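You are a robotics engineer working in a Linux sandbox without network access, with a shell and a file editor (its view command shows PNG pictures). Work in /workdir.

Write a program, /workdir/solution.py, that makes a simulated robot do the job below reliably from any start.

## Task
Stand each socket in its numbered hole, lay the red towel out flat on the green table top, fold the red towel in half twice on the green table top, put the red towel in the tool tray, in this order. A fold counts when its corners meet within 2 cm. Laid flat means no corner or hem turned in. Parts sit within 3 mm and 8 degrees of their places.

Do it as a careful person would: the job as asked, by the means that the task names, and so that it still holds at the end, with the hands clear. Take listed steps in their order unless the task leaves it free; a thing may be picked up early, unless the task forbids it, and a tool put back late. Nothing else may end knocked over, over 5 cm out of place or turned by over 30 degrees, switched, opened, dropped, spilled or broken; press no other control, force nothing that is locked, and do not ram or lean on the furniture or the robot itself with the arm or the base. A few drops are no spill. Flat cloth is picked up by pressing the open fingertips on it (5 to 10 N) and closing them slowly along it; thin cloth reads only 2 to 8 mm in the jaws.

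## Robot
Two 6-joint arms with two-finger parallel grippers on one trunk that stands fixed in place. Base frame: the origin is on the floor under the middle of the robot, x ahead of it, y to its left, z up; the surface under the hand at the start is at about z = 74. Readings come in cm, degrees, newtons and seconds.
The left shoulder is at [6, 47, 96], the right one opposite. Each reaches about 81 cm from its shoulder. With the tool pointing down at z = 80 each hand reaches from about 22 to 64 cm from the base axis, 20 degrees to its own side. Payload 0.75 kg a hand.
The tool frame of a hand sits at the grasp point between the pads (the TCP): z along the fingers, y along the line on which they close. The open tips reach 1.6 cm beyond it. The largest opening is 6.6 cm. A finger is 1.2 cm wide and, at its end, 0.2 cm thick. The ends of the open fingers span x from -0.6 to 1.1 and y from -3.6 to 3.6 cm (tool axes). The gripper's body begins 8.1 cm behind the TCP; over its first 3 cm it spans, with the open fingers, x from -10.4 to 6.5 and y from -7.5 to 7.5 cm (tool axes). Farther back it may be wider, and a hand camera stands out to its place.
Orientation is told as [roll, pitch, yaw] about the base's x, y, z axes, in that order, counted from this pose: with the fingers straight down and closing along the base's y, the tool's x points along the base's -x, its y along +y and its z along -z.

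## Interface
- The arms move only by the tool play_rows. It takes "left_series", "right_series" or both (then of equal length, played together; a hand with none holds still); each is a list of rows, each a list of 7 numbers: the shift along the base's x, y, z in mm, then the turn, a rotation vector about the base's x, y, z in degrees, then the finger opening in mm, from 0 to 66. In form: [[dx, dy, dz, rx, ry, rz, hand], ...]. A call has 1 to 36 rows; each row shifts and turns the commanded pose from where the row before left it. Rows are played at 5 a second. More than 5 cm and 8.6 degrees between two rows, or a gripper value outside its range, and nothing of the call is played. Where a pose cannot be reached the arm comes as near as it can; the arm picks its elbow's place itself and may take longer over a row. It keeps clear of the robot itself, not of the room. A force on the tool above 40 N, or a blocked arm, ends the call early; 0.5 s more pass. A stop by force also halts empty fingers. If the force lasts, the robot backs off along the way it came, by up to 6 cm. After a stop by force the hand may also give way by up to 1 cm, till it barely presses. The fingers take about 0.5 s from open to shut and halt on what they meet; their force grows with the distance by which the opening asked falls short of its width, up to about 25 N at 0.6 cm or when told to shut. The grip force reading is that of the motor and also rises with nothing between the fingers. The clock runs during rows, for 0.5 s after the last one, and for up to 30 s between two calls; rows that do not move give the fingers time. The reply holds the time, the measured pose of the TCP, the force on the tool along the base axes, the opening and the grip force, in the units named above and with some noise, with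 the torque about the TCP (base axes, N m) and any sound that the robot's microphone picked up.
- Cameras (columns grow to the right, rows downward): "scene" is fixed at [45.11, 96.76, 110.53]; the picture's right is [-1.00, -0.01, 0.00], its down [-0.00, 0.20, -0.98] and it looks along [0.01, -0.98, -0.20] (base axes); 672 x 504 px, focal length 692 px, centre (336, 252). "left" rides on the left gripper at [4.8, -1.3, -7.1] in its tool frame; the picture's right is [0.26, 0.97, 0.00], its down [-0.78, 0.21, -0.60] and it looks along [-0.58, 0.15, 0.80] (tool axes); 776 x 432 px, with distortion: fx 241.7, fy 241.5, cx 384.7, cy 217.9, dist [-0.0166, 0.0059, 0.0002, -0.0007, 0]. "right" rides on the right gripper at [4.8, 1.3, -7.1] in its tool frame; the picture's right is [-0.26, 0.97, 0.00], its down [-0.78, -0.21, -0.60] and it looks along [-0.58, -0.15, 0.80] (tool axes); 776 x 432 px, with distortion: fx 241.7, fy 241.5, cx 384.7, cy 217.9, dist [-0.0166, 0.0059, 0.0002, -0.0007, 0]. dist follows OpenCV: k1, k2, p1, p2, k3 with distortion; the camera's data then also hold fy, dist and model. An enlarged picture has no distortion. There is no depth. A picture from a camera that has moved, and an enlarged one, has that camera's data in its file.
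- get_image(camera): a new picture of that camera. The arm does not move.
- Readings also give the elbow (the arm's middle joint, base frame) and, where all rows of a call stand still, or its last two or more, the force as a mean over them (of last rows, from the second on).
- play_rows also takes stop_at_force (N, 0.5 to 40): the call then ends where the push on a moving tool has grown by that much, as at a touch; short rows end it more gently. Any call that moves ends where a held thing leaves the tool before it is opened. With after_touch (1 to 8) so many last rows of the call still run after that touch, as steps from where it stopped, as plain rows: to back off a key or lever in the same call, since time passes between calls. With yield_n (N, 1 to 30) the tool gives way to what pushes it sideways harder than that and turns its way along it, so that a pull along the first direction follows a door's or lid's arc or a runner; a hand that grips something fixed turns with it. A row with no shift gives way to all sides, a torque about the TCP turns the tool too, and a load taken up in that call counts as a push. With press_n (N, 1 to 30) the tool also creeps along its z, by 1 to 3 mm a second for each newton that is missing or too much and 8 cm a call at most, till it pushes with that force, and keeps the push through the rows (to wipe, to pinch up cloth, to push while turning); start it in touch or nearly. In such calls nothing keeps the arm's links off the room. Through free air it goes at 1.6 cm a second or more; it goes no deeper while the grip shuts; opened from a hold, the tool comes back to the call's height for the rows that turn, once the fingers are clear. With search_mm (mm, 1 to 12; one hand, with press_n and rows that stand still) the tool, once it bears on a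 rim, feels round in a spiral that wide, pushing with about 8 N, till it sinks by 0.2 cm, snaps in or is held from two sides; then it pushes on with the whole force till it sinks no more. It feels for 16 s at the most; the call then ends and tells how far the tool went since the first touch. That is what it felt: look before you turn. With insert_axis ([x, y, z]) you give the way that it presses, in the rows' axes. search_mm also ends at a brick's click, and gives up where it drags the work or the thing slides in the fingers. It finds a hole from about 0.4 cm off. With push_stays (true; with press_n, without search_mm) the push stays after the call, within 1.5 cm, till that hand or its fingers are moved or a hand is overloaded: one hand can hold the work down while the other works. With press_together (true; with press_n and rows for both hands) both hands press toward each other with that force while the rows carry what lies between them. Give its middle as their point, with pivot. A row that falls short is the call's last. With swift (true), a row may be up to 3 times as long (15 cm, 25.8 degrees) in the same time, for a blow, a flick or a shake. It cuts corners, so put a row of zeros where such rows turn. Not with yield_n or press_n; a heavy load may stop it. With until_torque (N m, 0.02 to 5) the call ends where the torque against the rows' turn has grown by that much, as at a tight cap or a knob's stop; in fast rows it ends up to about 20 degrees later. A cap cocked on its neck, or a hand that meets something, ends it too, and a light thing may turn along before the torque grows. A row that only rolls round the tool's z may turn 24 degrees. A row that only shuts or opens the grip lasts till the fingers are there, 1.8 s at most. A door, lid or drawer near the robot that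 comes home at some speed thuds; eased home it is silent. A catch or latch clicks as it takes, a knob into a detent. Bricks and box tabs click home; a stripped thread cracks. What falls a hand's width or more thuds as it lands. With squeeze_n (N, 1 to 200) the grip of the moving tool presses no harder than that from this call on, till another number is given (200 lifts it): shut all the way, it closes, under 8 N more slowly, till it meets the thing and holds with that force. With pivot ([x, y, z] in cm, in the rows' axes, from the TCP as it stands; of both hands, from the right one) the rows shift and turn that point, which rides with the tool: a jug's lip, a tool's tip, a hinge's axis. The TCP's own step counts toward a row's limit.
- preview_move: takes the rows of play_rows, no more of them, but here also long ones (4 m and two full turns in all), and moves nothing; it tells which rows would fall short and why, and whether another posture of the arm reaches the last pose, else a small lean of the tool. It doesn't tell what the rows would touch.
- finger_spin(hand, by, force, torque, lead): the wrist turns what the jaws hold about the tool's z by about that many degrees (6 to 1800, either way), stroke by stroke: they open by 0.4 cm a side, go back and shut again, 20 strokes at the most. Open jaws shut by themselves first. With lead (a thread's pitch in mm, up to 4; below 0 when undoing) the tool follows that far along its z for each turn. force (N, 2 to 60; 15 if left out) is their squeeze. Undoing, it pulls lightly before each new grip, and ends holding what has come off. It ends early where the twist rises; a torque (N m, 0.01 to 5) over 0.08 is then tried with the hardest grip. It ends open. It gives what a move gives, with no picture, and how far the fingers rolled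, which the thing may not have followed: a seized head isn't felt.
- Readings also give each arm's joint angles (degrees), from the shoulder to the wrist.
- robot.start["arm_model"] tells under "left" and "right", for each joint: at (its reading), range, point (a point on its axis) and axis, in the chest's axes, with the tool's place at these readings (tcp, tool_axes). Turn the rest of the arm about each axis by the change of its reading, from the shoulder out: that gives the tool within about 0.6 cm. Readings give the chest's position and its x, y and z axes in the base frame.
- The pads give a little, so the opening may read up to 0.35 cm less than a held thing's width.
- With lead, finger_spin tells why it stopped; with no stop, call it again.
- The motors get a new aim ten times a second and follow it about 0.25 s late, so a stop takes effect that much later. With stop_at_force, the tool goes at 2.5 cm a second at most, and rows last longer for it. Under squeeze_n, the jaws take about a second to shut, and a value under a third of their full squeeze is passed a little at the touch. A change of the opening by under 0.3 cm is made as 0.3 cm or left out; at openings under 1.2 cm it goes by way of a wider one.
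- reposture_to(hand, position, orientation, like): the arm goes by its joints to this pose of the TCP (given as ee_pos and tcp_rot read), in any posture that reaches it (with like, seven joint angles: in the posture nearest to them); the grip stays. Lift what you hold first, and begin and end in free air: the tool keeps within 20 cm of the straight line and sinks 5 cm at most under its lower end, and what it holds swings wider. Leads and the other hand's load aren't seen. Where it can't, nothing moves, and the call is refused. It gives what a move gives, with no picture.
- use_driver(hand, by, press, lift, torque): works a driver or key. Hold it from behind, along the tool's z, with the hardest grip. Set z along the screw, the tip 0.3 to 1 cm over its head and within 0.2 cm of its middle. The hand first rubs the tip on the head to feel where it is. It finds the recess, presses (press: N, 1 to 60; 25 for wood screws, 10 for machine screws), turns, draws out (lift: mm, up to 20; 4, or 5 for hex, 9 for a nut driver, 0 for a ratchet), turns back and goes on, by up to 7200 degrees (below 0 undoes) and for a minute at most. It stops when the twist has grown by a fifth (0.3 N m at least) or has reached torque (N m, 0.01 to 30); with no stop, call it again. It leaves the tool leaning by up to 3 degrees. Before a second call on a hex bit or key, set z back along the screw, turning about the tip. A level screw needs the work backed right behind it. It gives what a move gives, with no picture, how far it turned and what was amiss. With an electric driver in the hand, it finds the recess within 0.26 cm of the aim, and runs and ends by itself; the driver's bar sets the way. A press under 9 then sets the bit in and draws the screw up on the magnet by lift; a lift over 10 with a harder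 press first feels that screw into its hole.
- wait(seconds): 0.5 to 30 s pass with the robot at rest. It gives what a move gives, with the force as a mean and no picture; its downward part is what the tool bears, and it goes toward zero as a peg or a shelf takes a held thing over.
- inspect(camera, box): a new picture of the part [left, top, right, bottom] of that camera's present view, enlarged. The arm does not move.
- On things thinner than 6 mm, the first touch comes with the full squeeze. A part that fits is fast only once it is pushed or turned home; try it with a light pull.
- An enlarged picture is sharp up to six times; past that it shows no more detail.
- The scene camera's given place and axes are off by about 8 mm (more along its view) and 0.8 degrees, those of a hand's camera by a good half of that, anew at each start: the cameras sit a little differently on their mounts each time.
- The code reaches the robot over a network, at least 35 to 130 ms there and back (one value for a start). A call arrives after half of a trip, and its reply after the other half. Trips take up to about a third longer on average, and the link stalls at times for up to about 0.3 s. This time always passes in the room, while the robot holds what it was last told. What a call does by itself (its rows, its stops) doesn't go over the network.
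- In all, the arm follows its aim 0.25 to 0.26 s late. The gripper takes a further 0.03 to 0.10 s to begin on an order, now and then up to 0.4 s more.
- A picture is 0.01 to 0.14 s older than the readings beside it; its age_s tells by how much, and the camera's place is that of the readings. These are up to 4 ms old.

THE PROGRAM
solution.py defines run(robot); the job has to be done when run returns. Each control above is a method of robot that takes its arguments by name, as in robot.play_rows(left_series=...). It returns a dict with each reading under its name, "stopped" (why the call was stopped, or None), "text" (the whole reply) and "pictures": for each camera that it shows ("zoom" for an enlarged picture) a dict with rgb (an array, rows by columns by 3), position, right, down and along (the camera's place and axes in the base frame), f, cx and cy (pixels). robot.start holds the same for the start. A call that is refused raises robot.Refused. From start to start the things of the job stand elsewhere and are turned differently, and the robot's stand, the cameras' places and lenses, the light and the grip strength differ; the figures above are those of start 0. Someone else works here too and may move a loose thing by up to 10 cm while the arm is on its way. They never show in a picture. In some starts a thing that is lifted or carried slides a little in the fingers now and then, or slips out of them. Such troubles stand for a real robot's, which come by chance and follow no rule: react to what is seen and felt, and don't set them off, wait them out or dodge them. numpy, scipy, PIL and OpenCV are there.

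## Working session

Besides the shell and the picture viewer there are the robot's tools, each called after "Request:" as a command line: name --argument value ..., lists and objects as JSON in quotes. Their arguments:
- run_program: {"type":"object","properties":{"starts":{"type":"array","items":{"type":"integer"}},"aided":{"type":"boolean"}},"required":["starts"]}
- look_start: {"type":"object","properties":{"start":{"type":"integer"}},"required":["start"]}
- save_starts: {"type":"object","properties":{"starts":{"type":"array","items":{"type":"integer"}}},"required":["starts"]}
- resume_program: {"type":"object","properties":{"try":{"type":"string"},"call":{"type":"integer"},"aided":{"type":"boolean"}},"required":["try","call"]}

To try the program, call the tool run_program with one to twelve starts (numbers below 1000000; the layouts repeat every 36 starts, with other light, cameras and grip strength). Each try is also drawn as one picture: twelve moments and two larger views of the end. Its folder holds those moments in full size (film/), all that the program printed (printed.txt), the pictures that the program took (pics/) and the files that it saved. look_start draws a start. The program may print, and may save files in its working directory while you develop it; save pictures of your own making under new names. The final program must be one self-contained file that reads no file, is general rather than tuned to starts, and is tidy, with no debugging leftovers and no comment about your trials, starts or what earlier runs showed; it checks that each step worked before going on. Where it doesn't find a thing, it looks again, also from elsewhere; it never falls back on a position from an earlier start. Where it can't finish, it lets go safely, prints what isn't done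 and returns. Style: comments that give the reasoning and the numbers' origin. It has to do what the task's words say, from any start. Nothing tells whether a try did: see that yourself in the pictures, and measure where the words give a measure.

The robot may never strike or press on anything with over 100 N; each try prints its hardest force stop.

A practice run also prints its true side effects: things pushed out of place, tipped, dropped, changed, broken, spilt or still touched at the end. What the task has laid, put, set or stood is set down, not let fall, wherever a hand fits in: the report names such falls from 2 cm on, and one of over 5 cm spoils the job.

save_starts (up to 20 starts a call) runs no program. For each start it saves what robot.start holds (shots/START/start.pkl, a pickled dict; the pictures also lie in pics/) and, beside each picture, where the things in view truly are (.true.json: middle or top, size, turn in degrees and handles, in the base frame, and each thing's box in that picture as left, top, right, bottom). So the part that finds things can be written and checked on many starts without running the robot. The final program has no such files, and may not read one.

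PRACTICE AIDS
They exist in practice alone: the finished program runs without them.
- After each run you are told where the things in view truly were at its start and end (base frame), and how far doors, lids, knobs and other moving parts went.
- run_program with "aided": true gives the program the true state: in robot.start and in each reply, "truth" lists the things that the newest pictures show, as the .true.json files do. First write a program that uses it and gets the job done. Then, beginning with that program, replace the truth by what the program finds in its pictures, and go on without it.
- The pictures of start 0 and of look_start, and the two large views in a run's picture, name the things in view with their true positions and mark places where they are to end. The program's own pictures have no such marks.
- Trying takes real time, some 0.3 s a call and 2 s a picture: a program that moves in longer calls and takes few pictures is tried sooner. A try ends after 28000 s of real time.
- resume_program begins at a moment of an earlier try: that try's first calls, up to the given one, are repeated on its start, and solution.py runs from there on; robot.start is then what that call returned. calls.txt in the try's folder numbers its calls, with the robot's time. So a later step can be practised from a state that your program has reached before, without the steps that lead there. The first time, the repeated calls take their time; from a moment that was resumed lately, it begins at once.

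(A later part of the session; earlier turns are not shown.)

```bash
cd /workdir/dev && cat p4_towel.py | head -520
```

```text
from p3_sockets import *  # dev


# ---------------------------------------------------------------------------- seeing the towel

CLOTH = TABLE + 0.15                # the top of one flat layer
FLAT = np.array([29.3, 39.3])       # depth and width of the flat towel's outline, measured in pictures
CLOTH_PLAN = Plan((20, -64), (90, 46), 0.15)


def cloth_and_bare(view):
    """Which cells of the plan a view shows red, and which it shows as table, tray or block."""
    free, (hue, saturation, value) = unhidden(view), view.colours()
    other = view.green() | ((hue > 24) & (saturation > 0.4) & (value > 0.15))
    return [(view.from_above(CLOTH_PLAN, CLOTH, np.float32(mask & free)) > 0.5) & view.sees(CLOTH_PLAN, TABLE, 1.6)
            for mask in (view.red(), other)]


def blurred(image, weight, cells):
    """An image's local mean over the cells that have weight."""
    weight = np.float32(weight)
    return cv2.GaussianBlur(image * weight, (0, 0), cells) / (cv2.GaussianBlur(weight, (0, 0), cells) + 1e-6)


def quadrilateral(line):
    """The corners where the four straight sides of a line meet, as [left, right][near, far]."""
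    corners = cv2.boxPoints(cv2.minAreaRect(line.astype(np.float32))).astype(float)
    for within in (3.0, 1.2, 0.8):
        sides = []
        for a, b in zip(corners, np.roll(corners, -1, 0)):
            along, off = own(np.r_[(a + b) / 2, bearing(b - a)], line).T
            points = line[(np.abs(off) < within) & (np.abs(along) < 0.42 * norm(b - a))]
            fit = cv2.fitLine(np.float32(points if len(points) > 8 else [a, b]), cv2.DIST_L1, 0, 0.01, 0.01).ravel()
            sides.append(np.r_[left_of(fit[:2]), -left_of(fit[:2]) @ fit[2:]])
        meets = np.cross(np.roll(sides, 1, 0), sides)
        corners = meets[:, :2] / (meets[:, 2:] + 1e-9)
    return np.array([side[np.argsort(side[:, 0])] for side in corners[np.argsort(-corners[:, 1])].reshape(2, 2, 2)])


class Tip:
    """A point of the outline that sticks out; oddness tells how unlike a free corner it looks."""

    def __init__(self, index, place, inward, oddness):
        self.index, self.place, self.inward, self.oddness = index, place, inward, oddness


class Outline:
    """The towel as it lies, or the part of it in a region of the plan. It covers what no view shows bare."""

    STEP = 0.25     # between the points of the line

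    def __init__(self, views, region=True):
        plan = CLOTH_PLAN
        red, bare = zip(*map(cloth_and_bare, views))
        cloth = np.any(red, 0) & ~np.any(bare, 0) & region
        cloth = cv2.morphologyEx(np.uint8(cloth), cv2.MORPH_CLOSE, disc(2))
        contour = max(cv2.findContours(cloth, cv2.RETR_EXTERNAL, cv2.CHAIN_APPROX_NONE)[0], key=cv2.contourArea, default=None)
        self.area = 0 if contour is None else cv2.contourArea(contour) * plan.cell ** 2
        if self.area < 60:      # a third of the tightest heap
            raise Trouble("the towel was not found")
        self.mask = cv2.drawContours(np.zeros_like(cloth), [contour], -1, 1, -1)
        self.middle = plan.points[self.mask > 0].mean(0)
        line = ndimage.gaussian_filter1d(plan.place(contour[:, 0, ::-1]), 1.0, axis=0, mode="wrap")
        line = np.r_[line, line[:1]]
        length = np.r_[0, np.cumsum(norm(np.diff(line, axis=0)))]
        self.line = np.stack([np.interp(np.arange(0, length[-1], self.STEP), length, each) for each in line.T], -1)
        self.corners = quadrilateral(self.line)
        outward, leftward = self.corners[:, 1] - self.corners[:, 0], self.corners[0] - self.corners[1]
        self.depths, self.widths = norm(outward), norm(leftward)
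        self.outward, self.leftward = unit(outward.sum(0)), unit(leftward.sum(0))
        self.dent = norm(self.corners[:, :, None] - self.line).min(-1).max()
        self.ripple = self.shading(views, red)

    def shading(self, views, reds):
        """How much the brightness varies within a cm: by 1% on a flat layer, by 5 to 15% on folds."""
        inside, total, count = cv2.erode(self.mask, disc(3)) > 0, 0, 0
        for view, red in zip(views, reds):
            seen = inside & (cv2.erode(cv2.morphologyEx(np.uint8(red), cv2.MORPH_CLOSE, disc(6)), disc(2)) > 0)
            light = np.log(view.from_above(CLOTH_PLAN, CLOTH).astype(np.float32).sum(2) + 15)
            total, count = total + seen * np.abs(blurred(light, seen, 1.5) - blurred(light, seen, 5)), count + seen
        return blurred(np.float32(total / np.maximum(count, 1)), count > 0, 7)

    def roughness(self, points):
        """About 0 on flat cloth and 2 on a bunch."""
        return np.log(CLOTH_PLAN.sample(self.ripple, points).mean() / 0.015 + 0.2)

    def bends(self, span):
        """At each point of the outline, the inner angle between chords of this length, and the way in."""
        steps = int(span / self.STEP)
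        ahead, behind = (unit(np.roll(self.line, k, 0) - self.line) for k in (-steps, steps))
        angle = (bearing(behind.T) - bearing(ahead.T)) % (2 * np.pi)
        return angle / DEG, direction(bearing(ahead.T) + angle / 2).T

    def tips(self):
        """A free corner is square both close by and farther off, and lies flat."""
        (angle, inward), (wide, _) = self.bends(3.0), self.bends(6.0)
        return [Tip(i, self.line[i], inward[i], (min(abs(angle[i] - 95), 40) + min(abs(wide[i] - 92), 40)) / 40
                    + 0.3 * self.roughness(self.line[i] + np.outer(np.arange(1, 7), inward[i])))
                for i in np.flatnonzero((angle == ndimage.minimum_filter1d(angle, 17, mode="wrap")) & (angle < 150))]

    def promise(self, a, b):
        """How likely two tips are to be the ends of one hem, as log odds: the outline between them
        is then flat, has no kinks and is as long as a side. Fitted to some 3000 pairs of tips."""
        count = len(self.line)
        first, last = min((a.index, b.index), (b.index, a.index), key=lambda ends: (ends[1] - ends[0]) % count)
        arc = (first + np.arange((last - first) % count + 1)) % count
        length, chord = norm(np.diff(self.line[np.r_[arc[::8], last]], axis=0)).sum(), norm(a.place - b.place)
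        kinks = self.bends(3.0)[0][arc[10:-10]] - 180
        odds = (4.5 - a.oddness - b.oddness - 1.2 * self.roughness(self.line[arc]) - 0.4 * min(np.abs(FLAT - 0.8 - length).min(), 5)
                - 0.03 * min(np.abs(kinks).max(), 60) - 0.05 * max(kinks.max() - 40, 0) - 1.5 * max(chord - 41, 0))
        # Only a long hem leaves the towel lying crosswise, where there is room for all of it.
        return odds + np.interp(self.area, [800, 1000], [0, 2]) * (chord > 34)

    def measures(self, depth, width, dent):
        """Whether the outline is a full rectangle, with its sides along x and along y within these limits."""
        return self.dent < dent and all(low < size < high for sizes, (low, high) in
                                        ((self.depths, depth), (self.widths, width)) for size in sizes)

    def is_flat(self, slack=0.4):
        """Square corners show a dent of 0.6 to 0.9, as the picture rounds them. One that is turned in
        by a step of the weave shows 1.3, and a turned hem takes more than 1 off a side."""
        return (self.area > (0.986 - 0.04 * slack) * FLAT.prod()
                and self.measures((28.55 - slack, 31), (38.55 - slack, 41), 0.92 + slack))

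    def is_strip(self, slack=0.0):
        """Layers that miss each other by 2 cm make the outline 1 cm deeper across the fold; along
        it, they make it 1 to 2 cm wider and notch its corners."""
        return self.measures((13.8 - slack, 15.45 + slack), (38.2 - 2 * slack, 40.35 + slack), 1.3 + slack)

    def is_quarter(self, slack=0.0):
        """Likewise for the second fold, whose bend takes up 0.2 of the width."""
        return self.measures((13.3 - slack, 16.2 + slack), (18.2 - slack, 20.3 + slack), 1.5 + slack)

    def is_doubled(self):
        """A neat rectangle of little more than half the towel's area has two layers or more."""
        return self.area < 0.58 * FLAT.prod() and self.dent < 2.5 and self.area > 0.92 * self.depths.mean() * self.widths.mean()

    def side(self, facing):
        """The two ends and the outward normal of the side that faces most nearly this way."""
        sides = [(self.corners[:, 1], self.outward), (self.corners[:, 0], -self.outward),
                 (self.corners[0], self.leftward), (self.corners[1], -self.leftward)]
        return max(sides, key=lambda side: side[1] @ facing)

    def has_moved(self, view):
        """Whether a later view shows bare table well inside the outline."""
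        return (cloth_and_bare(view)[1] & (cv2.erode(self.mask, disc(6)) > 0)).sum() * CLOTH_PLAN.cell ** 2 > 6


# ---------------------------------------------------------------------------- grips on cloth

MIDDLE = 1.0                # y on which the towel is worked, clear of the tray and the block
HAND_GAP = 3.5              # the robot itself stops hands that are within 1.3 by hand_gap()
# How wide the jaws start: at a corner as wide as they can, which holds best. The cloth bends
# in steps of about 2.1, so for a fold they start just wide enough for a ridge of one step a side.
CORNER_PINCH, FOLD_PINCH = 6.3, 5.0
# Bites at an edge: the jaws' opening, their roll, and how far inside the edge they meet. The inner
# finger stands on the cloth, so level jaws catch the uppermost hem alone. Rolled by a little more
# than four layers are thick, the outer finger reaches the table and turns all hems up.
ONE_HEM, ALL_HEMS = (4.8, 0.0, 4.0), (4.2, 10 * DEG, 3.35)
STRIP = 7.0                 # y of the once folded towel's middle: the left hand then reaches both its ends
BODY = 15.0                 # the x up to which the robot's own body stops a hand near the table
HOLDS = 0.1                 # one layer reads 0.17 in the jaws, and none reads 0
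THICK = 0.29                # two layers read up to 0.26, and three or four from 0.32
FIRM = 15.0                 # N; the full squeeze reads 20 to 33


def tipped(tip, axes):
    """The pose that has the fingertips at tip."""
    return tip - TIP * axes[:, 2], axes


def shifted(pose, shift):
    return pose[0] + shift, pose[1]


def reaching(arm, tip, heading, tilt):
    """A pose in free air with the fingertips at tip. The hand has this heading and tilt, and then
    leans away from the shoulder, or swings toward the arm's own line, as little as it must."""
    tip = np.array(tip, float)
    radial = arm.radial(tip)
    out, poses = at_height(left_of(direction(radial)), 0), []
    for lean, swing in sorted(itertools.product(np.arange(-30, 71, 2.5) * DEG, np.arange(0, 61, 15) * DEG),
                              key=lambda turns: abs(turns[0]) + 1.5 * turns[1]):
        poses.append(tipped(tip, turn(-lean * out) @ hand_axes(heading + swing * np.sign(wrap(radial - heading)), tilt)))
        if arm.margin(poses[-1]) > 3 * DEG:
            return poses[-1]
    return max(poses, key=arm.margin)


def reaching_look(arm, place, roll):
    """A pose for looking down from a place, leaning out as little as it must."""
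    poses = [looking(arm, place, tilt, roll) for tilt in range(-5, 65, 5)]
    return next((pose for pose in poses if arm.margin(pose) > 8 * DEG), poses[-1])


class Grip:
    """A pinch, the fingertips width apart either side of place. gather is the way that the hand goes
    as the jaws close: the finger toward the towel's bulk then stands still. roll lowers the other one."""

    def __init__(self, arm, place, heading, tilt, width, gather, roll=0.0, cost=0.0):
        self.arm, self.place, self.heading, self.tilt = arm, place, heading, tilt
        self.width, self.gather, self.roll, self.cost = width, gather, roll, cost

    def way(self):
        """The way in space that the hand goes as the jaws close, with the lower fingertip on the table."""
        return at_height(self.gather, -np.sin(self.roll) * self.width / 2)

    def pose(self, height, gathered=0.0):
        """The pose with the lower fingertip at this height."""
        axes = turn(self.roll * np.cross(at_height(unit(self.gather), 0), UP)) @ hand_axes(self.heading, self.tilt)
        return tipped(at_height(self.place, TABLE + height - self.way()[2]) + gathered * self.way(), axes)

    def margin(self):
        return min(self.arm.margin(self.pose(*at)) for at in ((-1.8, 0), (-1.8, 1), (4, 1)))

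    def holding_at(self, place, height, spin=0.0):
        return reaching(self.arm, at_height(place, TABLE + height), self.heading + spin, self.tilt)

    def turned(self, spin):
        return Grip(self.arm, self.place, self.heading + spin, self.tilt, self.width, about_z(spin)[:2, :2] @ self.gather)

    def undoing(self, place):
        """The grip that undoes this one at a place. It starts a little toward the bulk, which lays
        the corner outward, and is tilted, or else swung, as little as the reach needs."""
        radial, grips = self.arm.radial(place), []
        for share, tilt in itertools.product(np.linspace(1, 0, 9), sorted(np.arange(0, 36, 5) * DEG, key=lambda t: abs(t - self.tilt))):
            heading = radial + share * wrap(self.heading - radial)
            grips.append(Grip(self.arm, place + 0.6 * self.gather, heading, tilt, self.width, -1.9 * self.gather))
            if grips[-1].margin() > 0:
                return grips[-1]
        return max(grips, key=Grip.margin)


class Hands:
    """Pinching, carrying and laying cloth, with one hand or both."""

    def __init__(self, rig, tray, block):
        self.rig, self.tray, self.block = rig, tray, block

    # ------------------------------------------------------------ choosing grips

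    def unobstructed(self, grip):
        """Whether a grip keeps off the table's edge, the robot's body, the wall, the tray's rim and the block."""
        points = hand_points(grip.pose(0), grip.width)
        near = ((np.abs(beyond(self.tray, TRAY_SIZE, points)) < 1.5) & (points[:, 2] < TRAY_RIM + 1)
                | (beyond(self.block, BLOCK_SIZE, points) < 1.5) & (points[:, 2] < BLOCK_TOP + SOCKET_HEIGHT))
        return (points[:2, 0].min() > self.rig.front + 0.5 and points[:, 0].min() > BODY
                and self.rig.wall_gap(grip.pose(0)) > 1 and not near.any())

    def grips_at(self, arm, place, across, width, gather=0.0, roll=0.0, cost=0.0, least_tilt=0.0):
        """The grips that an arm can take at a place, closing along the angle across; the best come first."""
        found = []
        for side in (-1, 1):
            swing = wrap(across + side * np.pi / 2 - arm.radial(place))
            for tilt in np.arange(least_tilt, 36 * DEG, 5 * DEG) if abs(swing) < 120 * DEG else ():
                grip = Grip(arm, place, arm.radial(place) + swing, tilt, width, gather * direction(across),
                            roll, cost + 0.5 * tilt + 0.2 * abs(swing))
                if grip.margin() > 0 and self.unobstructed(grip):
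                    found.append(grip)
                    break
        return sorted(found, key=lambda grip: grip.cost)
< truncated lines 262-273 >
...lf, arm, edge, normal, width, roll, depth):
        """The best grip, if any, whose outer finger starts 0.7 off an edge and meets the other one depth inside it."""
        inset = width / 2 * np.cos(roll) - 0.7
        return self.grips_at(arm, edge - inset * normal, bearing(-normal), width, depth - inset, roll)[:1]

    def pair(self, choices, end):
        """The best two grips that the hands can take together, carry side by side and undo at x = end,
        keeping apart. choices(arm, least_tilt) gives a hand's grips; tilting parts the hands' backs."""
        rig = self.rig
        pairs = [two for tilt in (0, 20 * DEG, 30 * DEG) for two in itertools.product(*[choices(arm, tilt) for arm in rig.arms])]
        for a, b in sorted(pairs, key=lambda two: two[0].cost + two[1].cost):
            line = a.place + a.gather - b.place - b.gather
            spin, half = wrap(np.pi / 2 - bearing(line)), max(norm(line) - 1, 16) / 2
            side_by_side = [(grip.turned(spin), MIDDLE + grip.arm.side * half) for grip in (a, b)]

            def key_poses():
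                yield [grip.pose(0, 1) for grip in (a, b)]
                yield from zip(*[grip.arm.by_joints(grip.pose(6)) for grip in (a, b)])
                for x, height in ((rig.front - 3, 20), (45, 20), (65, 25), (end, 3)):
                    yield [grip.holding_at((x, y), height) for grip, y in side_by_side]
                yield [grip.undoing(np.array([end, y])).pose(0) for grip, y in side_by_side]

            if (all(-150 * DEG < grip.arm.side * grip.heading < 70 * DEG for grip, _ in side_by_side)
                    and all(rig.hand_gap(*two) > HAND_GAP for two in key_poses())):
                return [a, b]
        return None

    # ------------------------------------------------------------ taking hold and letting go

    def holding(self, grips):
        return all(grip.arm.opening > HOLDS for grip in grips)

    def hover(self, grips, outline):
        """Bring the open hands over their grips; True if the towel still lies as it did."""
        rig, arms = self.rig, [grip.arm for grip in grips]
        ways = {arm: arm.by_joints(looking(arm, (36, 32 * arm.side, 100))) for arm in rig.arms}
        ways.update({grip.arm: grip.arm.by_joints(grip.holding_at(grip.place, 9)) for grip in grips})
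        rig.move(ways, speed=20, openings={grip.arm: grip.width for grip in grips}, rest=1)
        there = all(norm(grip.arm.tip()[:2] - grip.place) < 2.5 for grip in grips)
        moved = any(outline.has_moved(rig.look(arm)) for arm in arms)
        if moved or not there: note('HOVER', there, moved)  # dev
        return there and not moved

    def press_down(self, grips, force):
        """Press the fingertips on the table; gives how far each hand is held back. The shoulder is a
        spring, of 19000 / reach^2 N for each cm. It alone is aimed lower, so the jaws stay level."""
        depths = {grip.arm: force * norm(grip.place - grip.arm.shoulder[:2]) ** 2 / 19000 for grip in grips}
        self.rig.move({grip.arm: [grip.arm.dipped(grip.pose(0.2 + 0.8 * np.sin(grip.tilt)), depths[grip.arm])] for grip in grips},
                      speed=3, rest=1)
        return depths

    def ease_off(self, depths, height):
        """Take the pressure off, and rise by height."""
        self.rig.move({arm: [shifted(arm.dipped(arm.pose(), -depth), height * UP)] for arm, depth in depths.items()}, speed=5)

    def slide_jaws(self, grips, openings):
        """Take the jaws through openings, while the hands go their gathering way in step with them."""
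        shares = np.abs(np.subtract(openings, grips[0].arm.asked)) / grips[0].width
        self.rig.play({grip.arm: grip.arm.rows([shifted(grip.arm.pose(), share * grip.way()) for share in shares])
                       for grip in grips}, {grip.arm: openings for grip in grips})

    def pinch(self, grips, force):
        """Press the open fingertips on the cloth and close them along it; True if all hold."""
        rig = self.rig
        rig.move({grip.arm: [grip.pose(3)] for grip in grips}, speed=8)
        rig.move({grip.arm: [grip.pose(1.2)] for grip in grips}, speed=5)
        depths = self.press_down(grips, force)
        for grip in grips:  # dev
            grip.log = dict(arm=grip.arm.name, call=CLOCK[1], tilt=round(grip.tilt / DEG), short=depths[grip.arm], off=grip.arm.tip() - at_height(grip.place, TABLE), heading=grip.heading, place=grip.place, before=tw(None), press=force, gather=grip.gather)  # dev
        self.slide_jaws(grips, [*np.linspace(grips[0].width, 1.4, 7)[1:], 0.0, 0.0])
        for grip in grips: grip.log.update(shut=grip.arm.opening, shuttip=grip.arm.tip(), shutc=tw(None))  # dev
        self.ease_off(depths, 0.3)
        for grip in grips: grip.log.update(tries=[(grip.arm.opening, grip.arm.squeeze)], eased=grip.arm.tip())  # dev
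        # Jaws that the table's friction has halted keep a weak squeeze until they are told to shut anew.
        for slack in (0.1, 0.4, 0.4):
            weak = [grip.arm for grip in grips if grip.arm.squeeze < FIRM and self.holding([grip])]
            if weak:
                rig.jaws({arm: [max(arm.opening + slack, 0.35), 0.0, 0.0] for arm in weak})
                for grip in grips: grip.arm in weak and grip.log['tries'].append((grip.arm.opening, grip.arm.squeeze))  # dev
        for grip in grips: grip.log.update(lifted=grip.arm.opening, corners=tw(None))  # dev
        note('pinch', *[(g.log['arm'], int(g.heading / DEG), g.log['tilt'], g.log['shut'], g.log['lifted'], g.arm.squeeze) for g in grips], force, *[g.log['tries'] for g in grips]); tw('pinched')  # dev
        for grip in grips: keep('grip' + grip.arm.name, grip.log)  # dev
        return self.holding(grips)

    def unpinch(self, grips):
        """Undo the pinches: press on the table and open the jaws along it, which draws each ridge flat."""
        grips = [grip.undoing(grip.arm.tip()[:2]) for grip in grips]
        self.rig.move({grip.arm: [grip.pose(0.8)] for grip in grips}, speed=5)
        depths = self.press_down(grips, 4.0)
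        tw('pressed')  # dev
        self.slide_jaws(grips, [*np.linspace(1.0, grips[0].width, 6), grips[0].width])
        tw('opened')  # dev
        self.ease_off(depths, 4)
        self.lift_off(grips)

    def let_go(self, grips):
        """Open the jaws where they are: a fold's ridge is to stay."""
        self.rig.jaws({grip.arm: [2.0, 4.0] for grip in grips})
        self.rig.move({grip.arm: [shifted(grip.arm.pose(), 4 * UP)] for grip in grips}, speed=5)
        self.lift_off(grips)

    def lift_off(self, grips):
        tw('left')  # dev
        self.rig.move({grip.arm: [grip.holding_at(grip.arm.tip(), 12)] for grip in grips}, speed=15)

    def give_up(self, grips):
        """Lower whatever the hands still hold to the table, well inside its edge, and let go."""
        rig, held = self.rig, [grip for grip in grips if self.holding([grip])]
        low = max(grip.arm.tip()[2] for grip in grips) < TABLE + 8
        if len(held) == 1 and not low:
            return self.trail(held[0])
        if held and not low:
            self.carry(held, [[grip.holding_at((np.clip(grip.arm.tip()[0], rig.front + 14, 54), grip.arm.tip()[1]), height)
                               for height in (8, 2.5)] for grip in held], speed=10)
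        if held:
            self.unpinch(held)
        self.lift_off(grips)

    # ------------------------------------------------------------ carrying and laying

    def carry(self, grips, ways, **options):
        """Take the grips along their ways ([pose, ...] for each); True if the towel came along."""
        return self.rig.move({grip.arm: way for grip, way in zip(grips, ways)}, **options) and self.holding(grips)

    def lay(self, grips, ends, toward, stops):
        """Take the grips through stops, each a way short of their ends and a height."""
        def through(stops, **options):
            return self.carry(grips, [[grip.holding_at(end - short * toward, height) for short, height in stops]
                                      for grip, end in zip(grips, ends)], **options)

        # The hands' lean changes along the way, so it is worked out anew for every 5 cm.
        way = np.concatenate([np.linspace(a, b, 2 + int(norm(np.subtract(b, a)) / 5))[1:] for a, b in zip(stops, stops[1:-1])])
        held = through(stops[:1], speed=12, rest=3)
        tw('hanging')  # dev
        held = held and through(way, speed=9) and through(stops[-1:], speed=4)
        tw('down')  # dev
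        return held

    def drag_over_edge(self, grips, ends, hanging, height):
        """Let the cloth hang down past the table's near edge and drag it up over that edge: its hem
        never has to land on end, and what still hangs keeps the rest taut."""
        run = np.mean(ends, 0)[0] - self.rig.front + 3.5
        return self.lay(grips, ends, np.array([1, 0]),
                        [(run, hanging + 2.5), (run, hanging - 5), (run - 5, hanging - 6), (2, height + 1.2), (0, height)])

    def touch_down(self, grips, ends, toward, hanging, run, height):
        """Land the hem at a flat angle, so that it trails, and lay the rest behind the hands. Where the
        run is shorter than the cloth, a step back half way takes up the rest in a soft pleat."""
        pleat = max(hanging + 4 - run, 0) / 2
        half = (run - 7 - pleat) / 2
        return self.lay(grips, ends, toward,
                        [(run, hanging + 2), (run - 7, hanging - 2.5), (half, (hanging + pleat) / 2),
                         (half + pleat, (hanging - pleat) / 2), (2, height + 1.2), (0, height)])

    def trail(self, grip):
        """Let the towel hang from one hand and draw it out across the table, so that its corners part."""
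        arm, other = grip.arm, next(arm for arm in self.rig.arms if arm is not grip.arm)
        note('TRAIL', arm.name)  # dev
        self.rig.go(other, *other.by_joints(looking(other, (36, 38 * other.side, 104))), speed=20, opening=FULL_OPEN)
        grip = grip.turned(wrap(-0.25 * np.pi * arm.side - grip.heading))
        self.carry([grip], [[grip.holding_at(arm.tip(), 30)]], speed=14)
        if self.lay([grip], [np.array([43, MIDDLE + 22 * arm.side])], np.array([0, arm.side]), [(30, 32), (2, 4), (0, 2.5)]):
            self.unpinch([grip])
        else:
            self.let_go([grip])

    def stretch(self, grips):
        """Part the hands until the cloth between them holds them back, then slacken it; gives their distance.
        Free arms keep step within 0.2; a lag of 0.8 is about 3 N."""
        rig, lag, width = self.rig, 0, 0

        def part(by):
            before = norm(rig.left.tip() - rig.right.tip())
            rig.move({arm: [shifted(arm.pose(), [0, arm.side * by / 2, 0])] for arm in rig.arms}, speed=4, rest=1)
            return before, norm(rig.left.tip() - rig.right.tip())

        while lag < 0.8 and width < 46 and self.holding(grips):
            before, width = part(2.0)
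            lag = max(lag + 1.9 - (width - before), 0)
        return part(-lag - 1.0)[1]


# ---------------------------------------------------------------------------- the towel

class Towel(Hands):
    """Lays the towel flat, folds it twice and puts it in the tray."""

    def __init__(self, rig, tray, block):
        super().__init__(rig, tray, block)
        self.outline = None
        self.missed = np.zeros((0, 2))      # tips at which a pinch has failed since the towel last moved
        self.drags = 0                      # one-handed drags in a row
        self.turned = 0.0                   # by how much the spreadings have turned the towel
        self.uses = np.zeros(4)             # how much each hem has been held of late
        self.taut = False                   # whether the last spreading ended with a drag over the table's edge
        self.peels = 0                      # tries at opening a folded towel
        self.rounds = 0                     # moves of the towel in all

    def look(self, near=MIDDLE):
        """See the towel from four places, which between them leave nothing hidden by the fingers.
        If it is not where it was expected (y = near), look again where it is, or to both sides."""
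        rig, sides = self.rig, [-22, 20, MIDDLE]
        for _ in range(5):
            views = []
            for x, y, roll in ((43, 16, 30), (38, 15, -30)):
                poses = {arm: reaching_look(arm, (x, near + arm.side * y, 105), arm.side * roll) for arm in rig.arms}
                for arm in rig.arms:
                    rig.unwind(arm, poses[arm])
                rig.move({arm: arm.by_joints(poses[arm]) for arm in rig.arms}, speed=20, rest=2,
                         openings=dict.fromkeys(rig.arms, FULL_OPEN))
                views += [rig.look(arm) for arm in rig.arms]
            try:
                self.outline = Outline(views)
            except Trouble:
                if not sides:
                    raise
                near = sides.pop(0)
                continue
            o = self.outline; keep('outline', (o.line, 4)); note('OUTLINE area', int(o.area), 'middle', o.middle, o.depths, o.widths, o.dent, 0 if o.is_flat() else 1 if o.is_strip() else 2 if o.is_quarter() else None); tw('seen')  # dev
            if abs(np.clip(self.outline.middle[1], -22, 20) - near) < 13:
                return
            near = np.clip(self.outline.middle[1], -22, 20)

    # ------------------------------------------------------------ laying out

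    def hem(self, a, b):
        """Which of the towel's four hems two tips would be the ends of, told by the way they face."""
        across = left_of(a.place - b.place)
        return round((bearing(across * np.sign(across @ (a.inward + b.inward))) - self.turned) / (np.pi / 2)) % 4

    def promise(self, a, b):
        """A hem's promise, less for tips that were missed, and for a hem that has been held of late:
        what one way of laying has left turned in, only another way brings out."""
        misses = sum((norm(self.missed - tip.place) < 4).sum() for tip in (a, b))
        return self.outline.promise(a, b) - 0.8 * misses - 2.5 * self.uses[self.hem(a, b)]

    def far_end(self, hanging):
        """The x at which hands that lay outward end: the hem then lies on the table, if they reach so far."""
        return min(self.rig.front + 3 + hanging, 59)

    def spreading_grips(self, a, b):
        """Grips for two tips, and whether the towel is then laid outward: it keeps the same side up,
        as turning it over would turn the held hem back."""
        for left, right in sorted([(a, b), (b, a)], key=lambda two: two[1].place[1] - two[0].place[1]):
            outward = (left.inward + right.inward) @ left_of(left.place - right.place) > 0
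            grips = unit(left.place - right.place)[1] > -0.4 and self.pair(
                lambda arm, tilt: self.corner_grips(arm, left if arm is self.rig.left else right, tilt),
                self.far_end(28) if outward else self.rig.front + 9)
```

```bash
cd /workdir/dev && sed -n 258,276p p4_towel.py; echo ......; sed -n 520,822p p4_towel.py; cat p5_main.py
```

```text
                if grip.margin() > 0 and self.unobstructed(grip):
                    found.append(grip)
                    break
        return sorted(found, key=lambda grip: grip.cost)

    def corner_grips(self, arm, tip, least_tilt=0.0):
        """Grips with the outer finger just inside a corner, best closing along its diagonal: a ridge
        along a hem would tuck the whole hem in."""
        found = []
        for off in np.arange(-45, 46, 15) * DEG:
            across = bearing(tip.inward) + off
            place = tip.place + 1.7 * tip.inward + CORNER_PINCH / 2 * direction(across)
            found += self.grips_at(arm, place, across, CORNER_PINCH, CORNER_PINCH / 2, cost=2 * abs(off), least_tilt=least_tilt)
        return sorted(found, key=lambda grip: grip.cost)

    def edge_grips(self, arm, edge, normal, width, roll, depth):
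        """The best grip, if any, whose outer finger starts 0.7 off an edge and meets the other one depth inside it."""
        inset = width / 2 * np.cos(roll) - 0.7
        return self.grips_at(arm, edge - inset * normal, bearing(-normal), width, depth - inset, roll)[:1]
......
                self.far_end(28) if outward else self.rig.front + 9)
            if grips:
                return grips, outward
        return None

    def spread(self, grips, outward, hem):
        """Lift the towel by two pinches, stretch it between them and lay it down."""
        rig = self.rig
        line, centre = (rig.left.tip() - rig.right.tip())[:2], (rig.left.tip() + rig.right.tip())[:2] / 2
        spin, width = wrap(np.pi / 2 - bearing(line)), max(norm(line) - 1.0, 16)

        def rising(grip, share):
            half = (norm(line) + share * (width - norm(line))) / 2 * direction(bearing(line) + share * spin)
            place = centre + share * ((42 if outward else 50, MIDDLE) - centre) + grip.arm.side * half
            return grip.holding_at(place, 4 + 22 * np.sqrt(share), share * spin)

        note('spread', outward, int(spin / DEG), *[int((g.heading + spin) / DEG) for g in grips])  # dev
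        if not self.carry(grips, [[rising(grip, share) for share in (0, 0.1, 0.4, 0.7, 1)] for grip in grips], speed=12):
            return self.give_up(grips)
        grips = [grip.turned(spin) for grip in grips]
        width = self.stretch(grips)
        inset = 1.2 + 2 * np.mean([np.abs(grip.gather) for grip in grips], axis=0)
        long_hem = width + 2 * inset[1] > FLAT.mean()
        note('eased', width, width + 2 * inset[1], rig.left.opening, rig.right.opening); tw('taut')  # dev
        hanging = FLAT[0 if long_hem else 1] - inset[0]
        end = self.far_end(hanging) if outward else rig.front + 4 + inset[0]
        ends = [np.array([end, MIDDLE + grip.arm.side * width / 2]) for grip in grips]
        if not self.holding(grips):
            laid = False
        elif outward and long_hem:
            laid = self.drag_over_edge(grips, ends, hanging, 2.5)
        else:
            laid = self.touch_down(grips, ends, np.array([1 if outward else -1, 0]), hanging,
                                   end - rig.front if outward else 70 - 0.4 * max(hanging - 26, 0) - end, 2.5)
        if not laid:
            return self.give_up(grips)
        self.uses = 0.6 * self.uses + np.eye(4)[hem]
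        self.turned, self.taut = np.pi * outward - hem * np.pi / 2, outward and long_hem
        self.unpinch(grips)

    def drag(self, grip, shift):
        """Drag the towel over the table by one pinch."""
        out = grip.place + shift - grip.arm.shoulder[:2]
        end = grip.arm.shoulder[:2] + unit(out) * min(norm(out), 63)
        end = np.maximum(end, [self.rig.front + 8, -24])
        note('DRAG', grip.arm.name, grip.place, end, label(grip.place - 1.5 * grip.gather))  # dev
        self.carry([grip], [[grip.holding_at(grip.arm.tip(), 4), grip.holding_at(end, 4), grip.holding_at(end, 2.5)]], speed=12)
        self.give_up([grip])

    def take(self, grips, tips):
        """Pinch at these tips; True if all hold. A miss is undone and remembered."""
        if self.hover(grips, self.outline):
            if self.pinch(grips, 6.0):
                self.missed, self.taut = np.zeros((0, 2)), False
                return True
            tips = [tip for tip, grip in zip(tips, grips) if not self.holding([grip])]
            self.unpinch(grips)
        self.missed = np.r_[self.missed, [tip.place for tip in tips]]
        return False

    def open_further(self):
        """One step toward a flat towel. Hung up by the two ends of any hem, it falls open. If the
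        best hems are out of reach, they are dragged nearer; with no hem at all, it is trailed."""
        outline, tips = self.outline, self.outline.tips()
        pairs = sorted(((self.promise(a, b), a, b) for a, b in itertools.combinations(tips, 2) if norm(a.place - b.place) > 16),
                       key=lambda pair: -pair[0])
        shift = (45, MIDDLE) - np.mean([outline.middle, *[(a.place + b.place) / 2 for _, a, b in pairs[:1]]], axis=0)
        may_drag = norm(shift) > 5 and self.drags < 2
        for promise, a, b in pairs:
            if may_drag and promise < pairs[0][0] - 1.2:
                break
            chosen = self.spreading_grips(a, b)
            if chosen:
                note('CHOSEN', promise, *[x for t in (a, b) for x in (t.place, t.oddness, label(t.place))], 'best', pairs[0][0], 'hem', self.hem(a, b), self.uses)  # dev
                self.drags = 0
                if self.take(chosen[0], sorted((a, b), key=lambda tip: norm(tip.place - chosen[0][0].place))):
                    self.spread(*chosen, self.hem(a, b))
                return
        # A drag pulls the foremost tip, as cloth cannot be pushed; a trail takes the likeliest corner.
        lead = unit(shift) / 6 * may_drag
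        for tip in sorted(tips, key=lambda tip: tip.oddness - tip.place @ lead + (norm(self.missed - tip.place) < 4).sum()):
            grips = sorted((grip for arm in self.rig.arms for grip in self.corner_grips(arm, tip)),
                           key=lambda grip: grip.cost + max(norm(grip.place + shift - grip.arm.shoulder[:2]) - 63, 0) / 5)[:1]
            if grips:
                self.drags = self.drags + 1 if may_drag else 0
                if self.take(grips, [tip]):
                    self.uses = np.zeros(4)
                    if may_drag:
                        self.drag(grips[0], shift)
                    else:
                        self.trail(grips[0])
                return
        raise Trouble("the towel lies out of reach")

    def peel(self):
        """Open a folded towel. A pinch would take all its layers, so the upper one is caught by its
        edge, next to a corner. The sides are tried in turn, first those that folding leaves open."""
        for facing in np.roll([(0, -1), (0, 1), (-1, 0), (1, 0)], -self.peels, axis=0):
            self.peels += 1
            ends, normal = self.outline.side(facing)
            edge = ends[0] + 3 * unit(ends[1] - ends[0])
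            for arm in sorted(self.rig.arms, key=lambda arm: norm(edge - arm.shoulder[:2])):
                grips = self.edge_grips(arm, edge, normal, *ONE_HEM)
                if grips:
                    note('PEEL', arm.name, facing, edge)  # dev
                    if self.hover(grips, self.outline):
                        self.pinch(grips, 4.0)
                        self.uses = np.zeros(4)
                        return self.trail(grips[0]) if self.holding(grips) else self.unpinch(grips)
                    return None
        return self.open_further()

    # ------------------------------------------------------------ folding

    def fold_lengthwise(self):
        """The first fold: each hand pinches one end of the long middle line. Lifted by that ridge, the
        towel falls in half by itself; nothing has to be aimed at a corner, and no corner is creased."""
        rig, outline = self.rig, self.outline
        hanging = (FLAT[0] - FOLD_PINCH) / 2
        end = rig.front + 5 + hanging
        grips = self.pair(lambda arm, tilt: self.grips_at(
            arm, outline.corners[int(arm is rig.right)].mean(0) - arm.side * 1.8 * outline.leftward,
            bearing(outline.outward), FOLD_PINCH, least_tilt=tilt), end)
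        note('FOLD1', bool(grips))  # dev
        if not grips:
            return self.open_further()
        if not self.hover(grips, outline):
            return None
        if not self.pinch(grips, 7.0):
            return self.unpinch(grips)
        width = norm(rig.left.tip() - rig.right.tip())
        lifted = self.carry(grips, [[grip.holding_at(grip.arm.tip(), hanging + 3)] for grip in grips], speed=8, rest=1)
        tw('up')  # dev
        grips = [grip.turned(-bearing(outline.outward)) for grip in grips]
        if lifted and self.drag_over_edge(grips, [np.array([end, STRIP + grip.arm.side * width / 2]) for grip in grips], hanging, 2.2):
            return self.let_go(grips)
        return self.give_up(grips)

    def right_end(self, before, forward):
        """The middle of the strip's right end, seen by the right hand while the left one holds the other."""
        rig, arm = self.rig, self.rig.right
        # The fingers leave the picture free from 3 cm behind the camera to 17 cm ahead of it.
        rig.go(arm, *arm.by_joints(reaching(arm, at_height(before - 4.5 * forward, 100), bearing(-forward), 0)), speed=20, rest=2)
        view = rig.look(arm)
        rig.go(arm, *arm.by_joints(looking(arm, (36, -40, 104))), speed=20)
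        try:
            return Outline([view], (CLOTH_PLAN.points - before) @ forward > -13).side(forward)[0].mean(0)
        except Trouble:
            return None

    def hem_stays(self, arm, outward):
        """Whether a hand that has lifted an edge has left a hem behind. Cloth in the jaws narrows to
        a point at the fingertips; a layer that has stayed shows as a red band beside the outer finger."""
        view, (place, axes) = self.rig.look(arm), arm.pose()
        beside = place + axes @ [1.0, 0, TIP] + np.outer(np.linspace(0.5, 1.1, 5), at_height(outward, 0))
        columns, rows = view.pixels(beside).round().astype(int).T
        note('BAND', view.red()[rows, columns].mean(), arm.opening); tw('lifted')  # dev
        return view.red()[rows, columns].mean() > 0.5

    def lay_back(self, grip, place, outward):
        """Put a bitten edge back, and sweep its hem out flat with the inner finger."""
        arm = grip.arm
        note('LAY BACK')  # dev
        self.carry([grip], [[grip.holding_at(place, 1.6)]], speed=8)
        self.rig.jaws({arm: [2.0, 4.0]})
        self.rig.go(arm, *[shifted(arm.pose(), at_height(3 * outward, height)) for height in (0, 4)], speed=6)
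        self.lift_off([grip])

    def fold_crosswise(self):
        """The second fold: the left hand takes both layers by the middle of the strip's left end
        and leads them over to the right end, on an arc flat enough to leave the lower half at rest."""
        arm = self.rig.left
        (near, normal), (far, forward) = [(ends.mean(0), normal) for ends, normal in map(self.outline.side, ((0, 1), (0, -1)))]
        grips = self.edge_grips(arm, near, normal, *ALL_HEMS)
        note('FOLD2', bool(grips), near, far)  # dev
        if not grips:
            return self.peel()
        grip, = grips
        if not self.hover(grips, self.outline):
            return None
        if not self.pinch(grips, 4.0):
            return self.let_go(grips)
        # The cloth slides under the inner finger by chance amounts. Drawn taut, the strip tells by
        # its other end how much of its length is in the jaws.
        drawn = self.carry(grips, [[grip.holding_at(arm.tip(), 2.0), grip.holding_at(near + 0.7 * normal, 2.0)]], speed=6)
        start, seen = arm.tip()[:2], self.right_end(far, forward)
        bite = np.inf if seen is None else norm(far - near) - norm(seen - start)
        note('BITE', bite, 'tip', arm.tip(), 'seen', seen, 'was', far); tw('dragged')  # dev
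        # More than one step of the weave in the jaws is a ridge, whose outer side would stay turned in.
        if (not drawn or not -1 < bite < 2.3 or not self.carry(grips, [[grip.holding_at(start - 3 * normal, 9)]], speed=8, rest=1)
                or self.hem_stays(arm, normal)):
            return self.lay_back(grip, start, normal)
        # The hand goes 1.2 past the end. That draws the lower half along a little, and the bend comes
        # out tight, with the hems level: a slack bend leaves the upper half short.
        end = seen + (1.2 - bite) * unit(seen - start) - [0.2, 0]
        radius = norm(end - start) / 2
        arc = [grip.holding_at(start + share * (end - start), height) for share, height in (
            (0.25, 0.65 * radius), (0.5, 0.85 * radius), (0.75, 0.55 * radius), (0.9, 5.5), (0.97, 3.2))]
        if self.carry(grips, [arc], speed=8):
            self.carry(grips, [[grip.holding_at(end, 1.6)]], speed=4, rest=1)
        note('ARC', arm.tip(), end, np.arccos(-arm.pose()[1][2, 2]) / DEG); tw('down')  # dev
        return self.let_go(grips)

    # ------------------------------------------------------------ into the tray

    def stow(self, strict):
        """Take the folded towel by its four hems, which face the tray, and draw it in over the rim.
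        The jaws keep the hems together; drawn by its bend, the towel would unroll by a step of the weave.
        Unless strict, the lowest layer may be left out: the first fold makes it follow the next one."""
        rig, arm = self.rig, self.rig.right
        toward = max(direction(self.tray[2] + np.arange(4) * np.pi / 2).T, key=lambda way: -way[1])
        ends, normal = self.outline.side(toward)
        edge = ends.mean(0)
        grips = self.edge_grips(arm, edge, normal, *ALL_HEMS)
        note('STOW', bool(grips), self.tray, edge)  # dev
        if not grips:
            return self.peel()
        grip, = grips
        if not self.hover(grips, self.outline):
            return None
        if not self.pinch(grips, 4.0):
            return self.let_go(grips)
        lifted = self.carry(grips, [[grip.holding_at(arm.tip(), 2.5), grip.holding_at(edge - 3 * normal, 6.5)]], speed=7, rest=1)
        if not lifted or self.hem_stays(arm, normal) and (strict or arm.opening < THICK):
            return self.lay_back(grip, edge - 1.2 * normal, normal)
        grip.tilt, start, spin = 0, arm.tip()[:2], wrap(bearing(toward) - bearing(normal))
        # The towel's middle trails 8.3 behind the fingertips, and the hand is 7.5 wide to each side.
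        end = np.maximum(self.tray[:2] + 8.3 * toward, [0, rig.wall + 8.5])
        run = (end - start) @ toward
        # It comes in line with the tray in the first half of the way, and trails straight in the second.
        way = [grip.holding_at(end - short * run * toward + aside * (start - end + run * toward), height, (1 - aside) * spin)
               for short, aside, height in ((0.9, 0.7, 5), (0.62, 0.05, 5.5), (0.3, 0, 5.5), (0.05, 0, 4.2), (0, 0, 2.2))]
        self.carry(grips, [way], speed=7, rest=1)
        note('STOWED', arm.tip(), arm.opening); rig.look(arm); tw('down')  # dev
        return self.let_go(grips)

    def look_at_tray(self):
        """Find the tray anew; gives the towel's outline if it is in sight there."""
        views = tray_views(self.rig, self.tray)
        tray = find_tray(views)
        if tray is None:
            raise Trouble("the tray was not found")
        self.tray = tray
        try:
            return Outline(views)
        except Trouble:
            return None

    # ------------------------------------------------------------ the three steps

    def count_round(self):
        self.rounds += 1
        if CLOCK[0] > self.limit: raise Trouble('time')  # dev
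        if self.rounds > 60:
            raise Trouble("the towel does not come to lie as it should")

    def lay_flat(self):
        """Open the towel until it lies flat. A drag over the table's edge leaves it the smoothest, so
        that is to be the last move. The picture's measures are themselves uncertain by some mm, so
        the limits widen a little each time that the towel only just misses them."""
        near_misses, self.peels = 0, 0
        while not (self.outline.is_flat(min(0.1 * max(near_misses - 2, 0), 0.4)) and (self.taut or near_misses > 2)):
            self.count_round()
            near_misses += self.outline.is_flat()
            if self.outline.is_doubled():
                self.peel()
            else:
                self.open_further()
            self.look()
        note('FLAT')  # dev

    def fold_twice(self, slack):
        """Fold the flat towel twice; True if both folds have come out right."""
        self.look_at_tray()
        while self.outline.is_flat():
            self.count_round()
            self.fold_lengthwise()
            self.look(STRIP)
            meet('fold1')  # dev
        folded = self.outline.is_strip(slack)
        # A bite that has failed may have left the strip's end a little ruffled.
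        while folded and self.outline.is_strip(slack + 0.7):
            self.count_round()
            self.fold_crosswise()
            self.look()
            meet('fold2')  # dev
        return folded and self.outline.is_quarter(slack)

    def put_away(self):
        """Put the folded towel in the tray; True if it lies there, still folded."""
        for attempt in itertools.count():
            self.count_round()
            self.stow(strict=attempt < 2)
            seen = self.look_at_tray()
            meet('stow')  # dev
            if seen: note('OUTLINE area', int(seen.area), 'middle', seen.middle, seen.depths, seen.widths, seen.dent, 'beyond', beyond(self.tray, TRAY_SIZE, seen.line).max(), 2 if seen.is_quarter() else None)  # dev
            inside = seen and beyond(self.tray, TRAY_SIZE, seen.line).max() < 0.5
            # Seen from aside, a towel that lies raised on the tray's floor looks up to 1 larger.
            if inside and seen.is_quarter(1.0):
                return True
            self.look(-22 if inside else -8)
            if inside or not self.outline.is_quarter(0.5):
                return False
from p4_towel import *  # dev


# ---------------------------------------------------------------------------- the whole job

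STEPS = ("stand the sockets in their holes", "lay the towel out flat", "fold the towel twice", "put the towel in the tray")


def work(rig):
    """Do the job, and yield how many of its steps stand done whenever that changes.
    A fold that has gone wrong is opened again, and the towel is begun anew."""
    sockets = Sockets(rig, survey(rig))
    sockets.run()
    note('SOCKETS DONE astray', sockets.home - sockets.block[:2])  # dev
    towel = Towel(rig, sockets.tray, sockets.block)
    towel.limit = CLOCK[0] + LIMIT  # dev
    yield 1
    towel.look(-14)
    for attempt in itertools.count():
        towel.lay_flat()
        yield 2
        if towel.fold_twice(slack=0.1 * attempt):
            yield 3
            if towel.put_away():
                yield 4
                return
        yield 1


def stand_clear(rig):
    """Set down whatever a hand still holds, open both hands and lift them away."""
    for arm in rig.arms:
        if arm.asked < HOLDS < arm.opening:
            rig.go(arm, shifted(arm.pose(), (TABLE + 1 - arm.tip()[2]) * UP), speed=2.5, stop_at_force=12)
            rig.jaws({arm: [min(arm.opening + 2, FULL_OPEN)] * 2})
    rig.move({arm: [shifted(arm.pose(), max(TABLE + 12 - arm.tip()[2], 0) * UP)] for arm in rig.arms})
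    rig.move({arm: arm.by_joints(looking(arm, (36, 30 * arm.side, 102))) for arm in rig.arms},
             openings=dict.fromkeys(rig.arms, FULL_OPEN))


def run(robot):
    rig, done = Rig(robot), 0
    try:
        for done in work(rig):
            pass
        print("Done: the sockets stand in their holes, and the towel lies folded in the tray.")
    except (Trouble, robot.Refused) as trouble:
        print("Stopped: %s. Not done: %s." % (trouble, "; ".join(STEPS[done:])))
    finally:
        stand_clear(rig)
```

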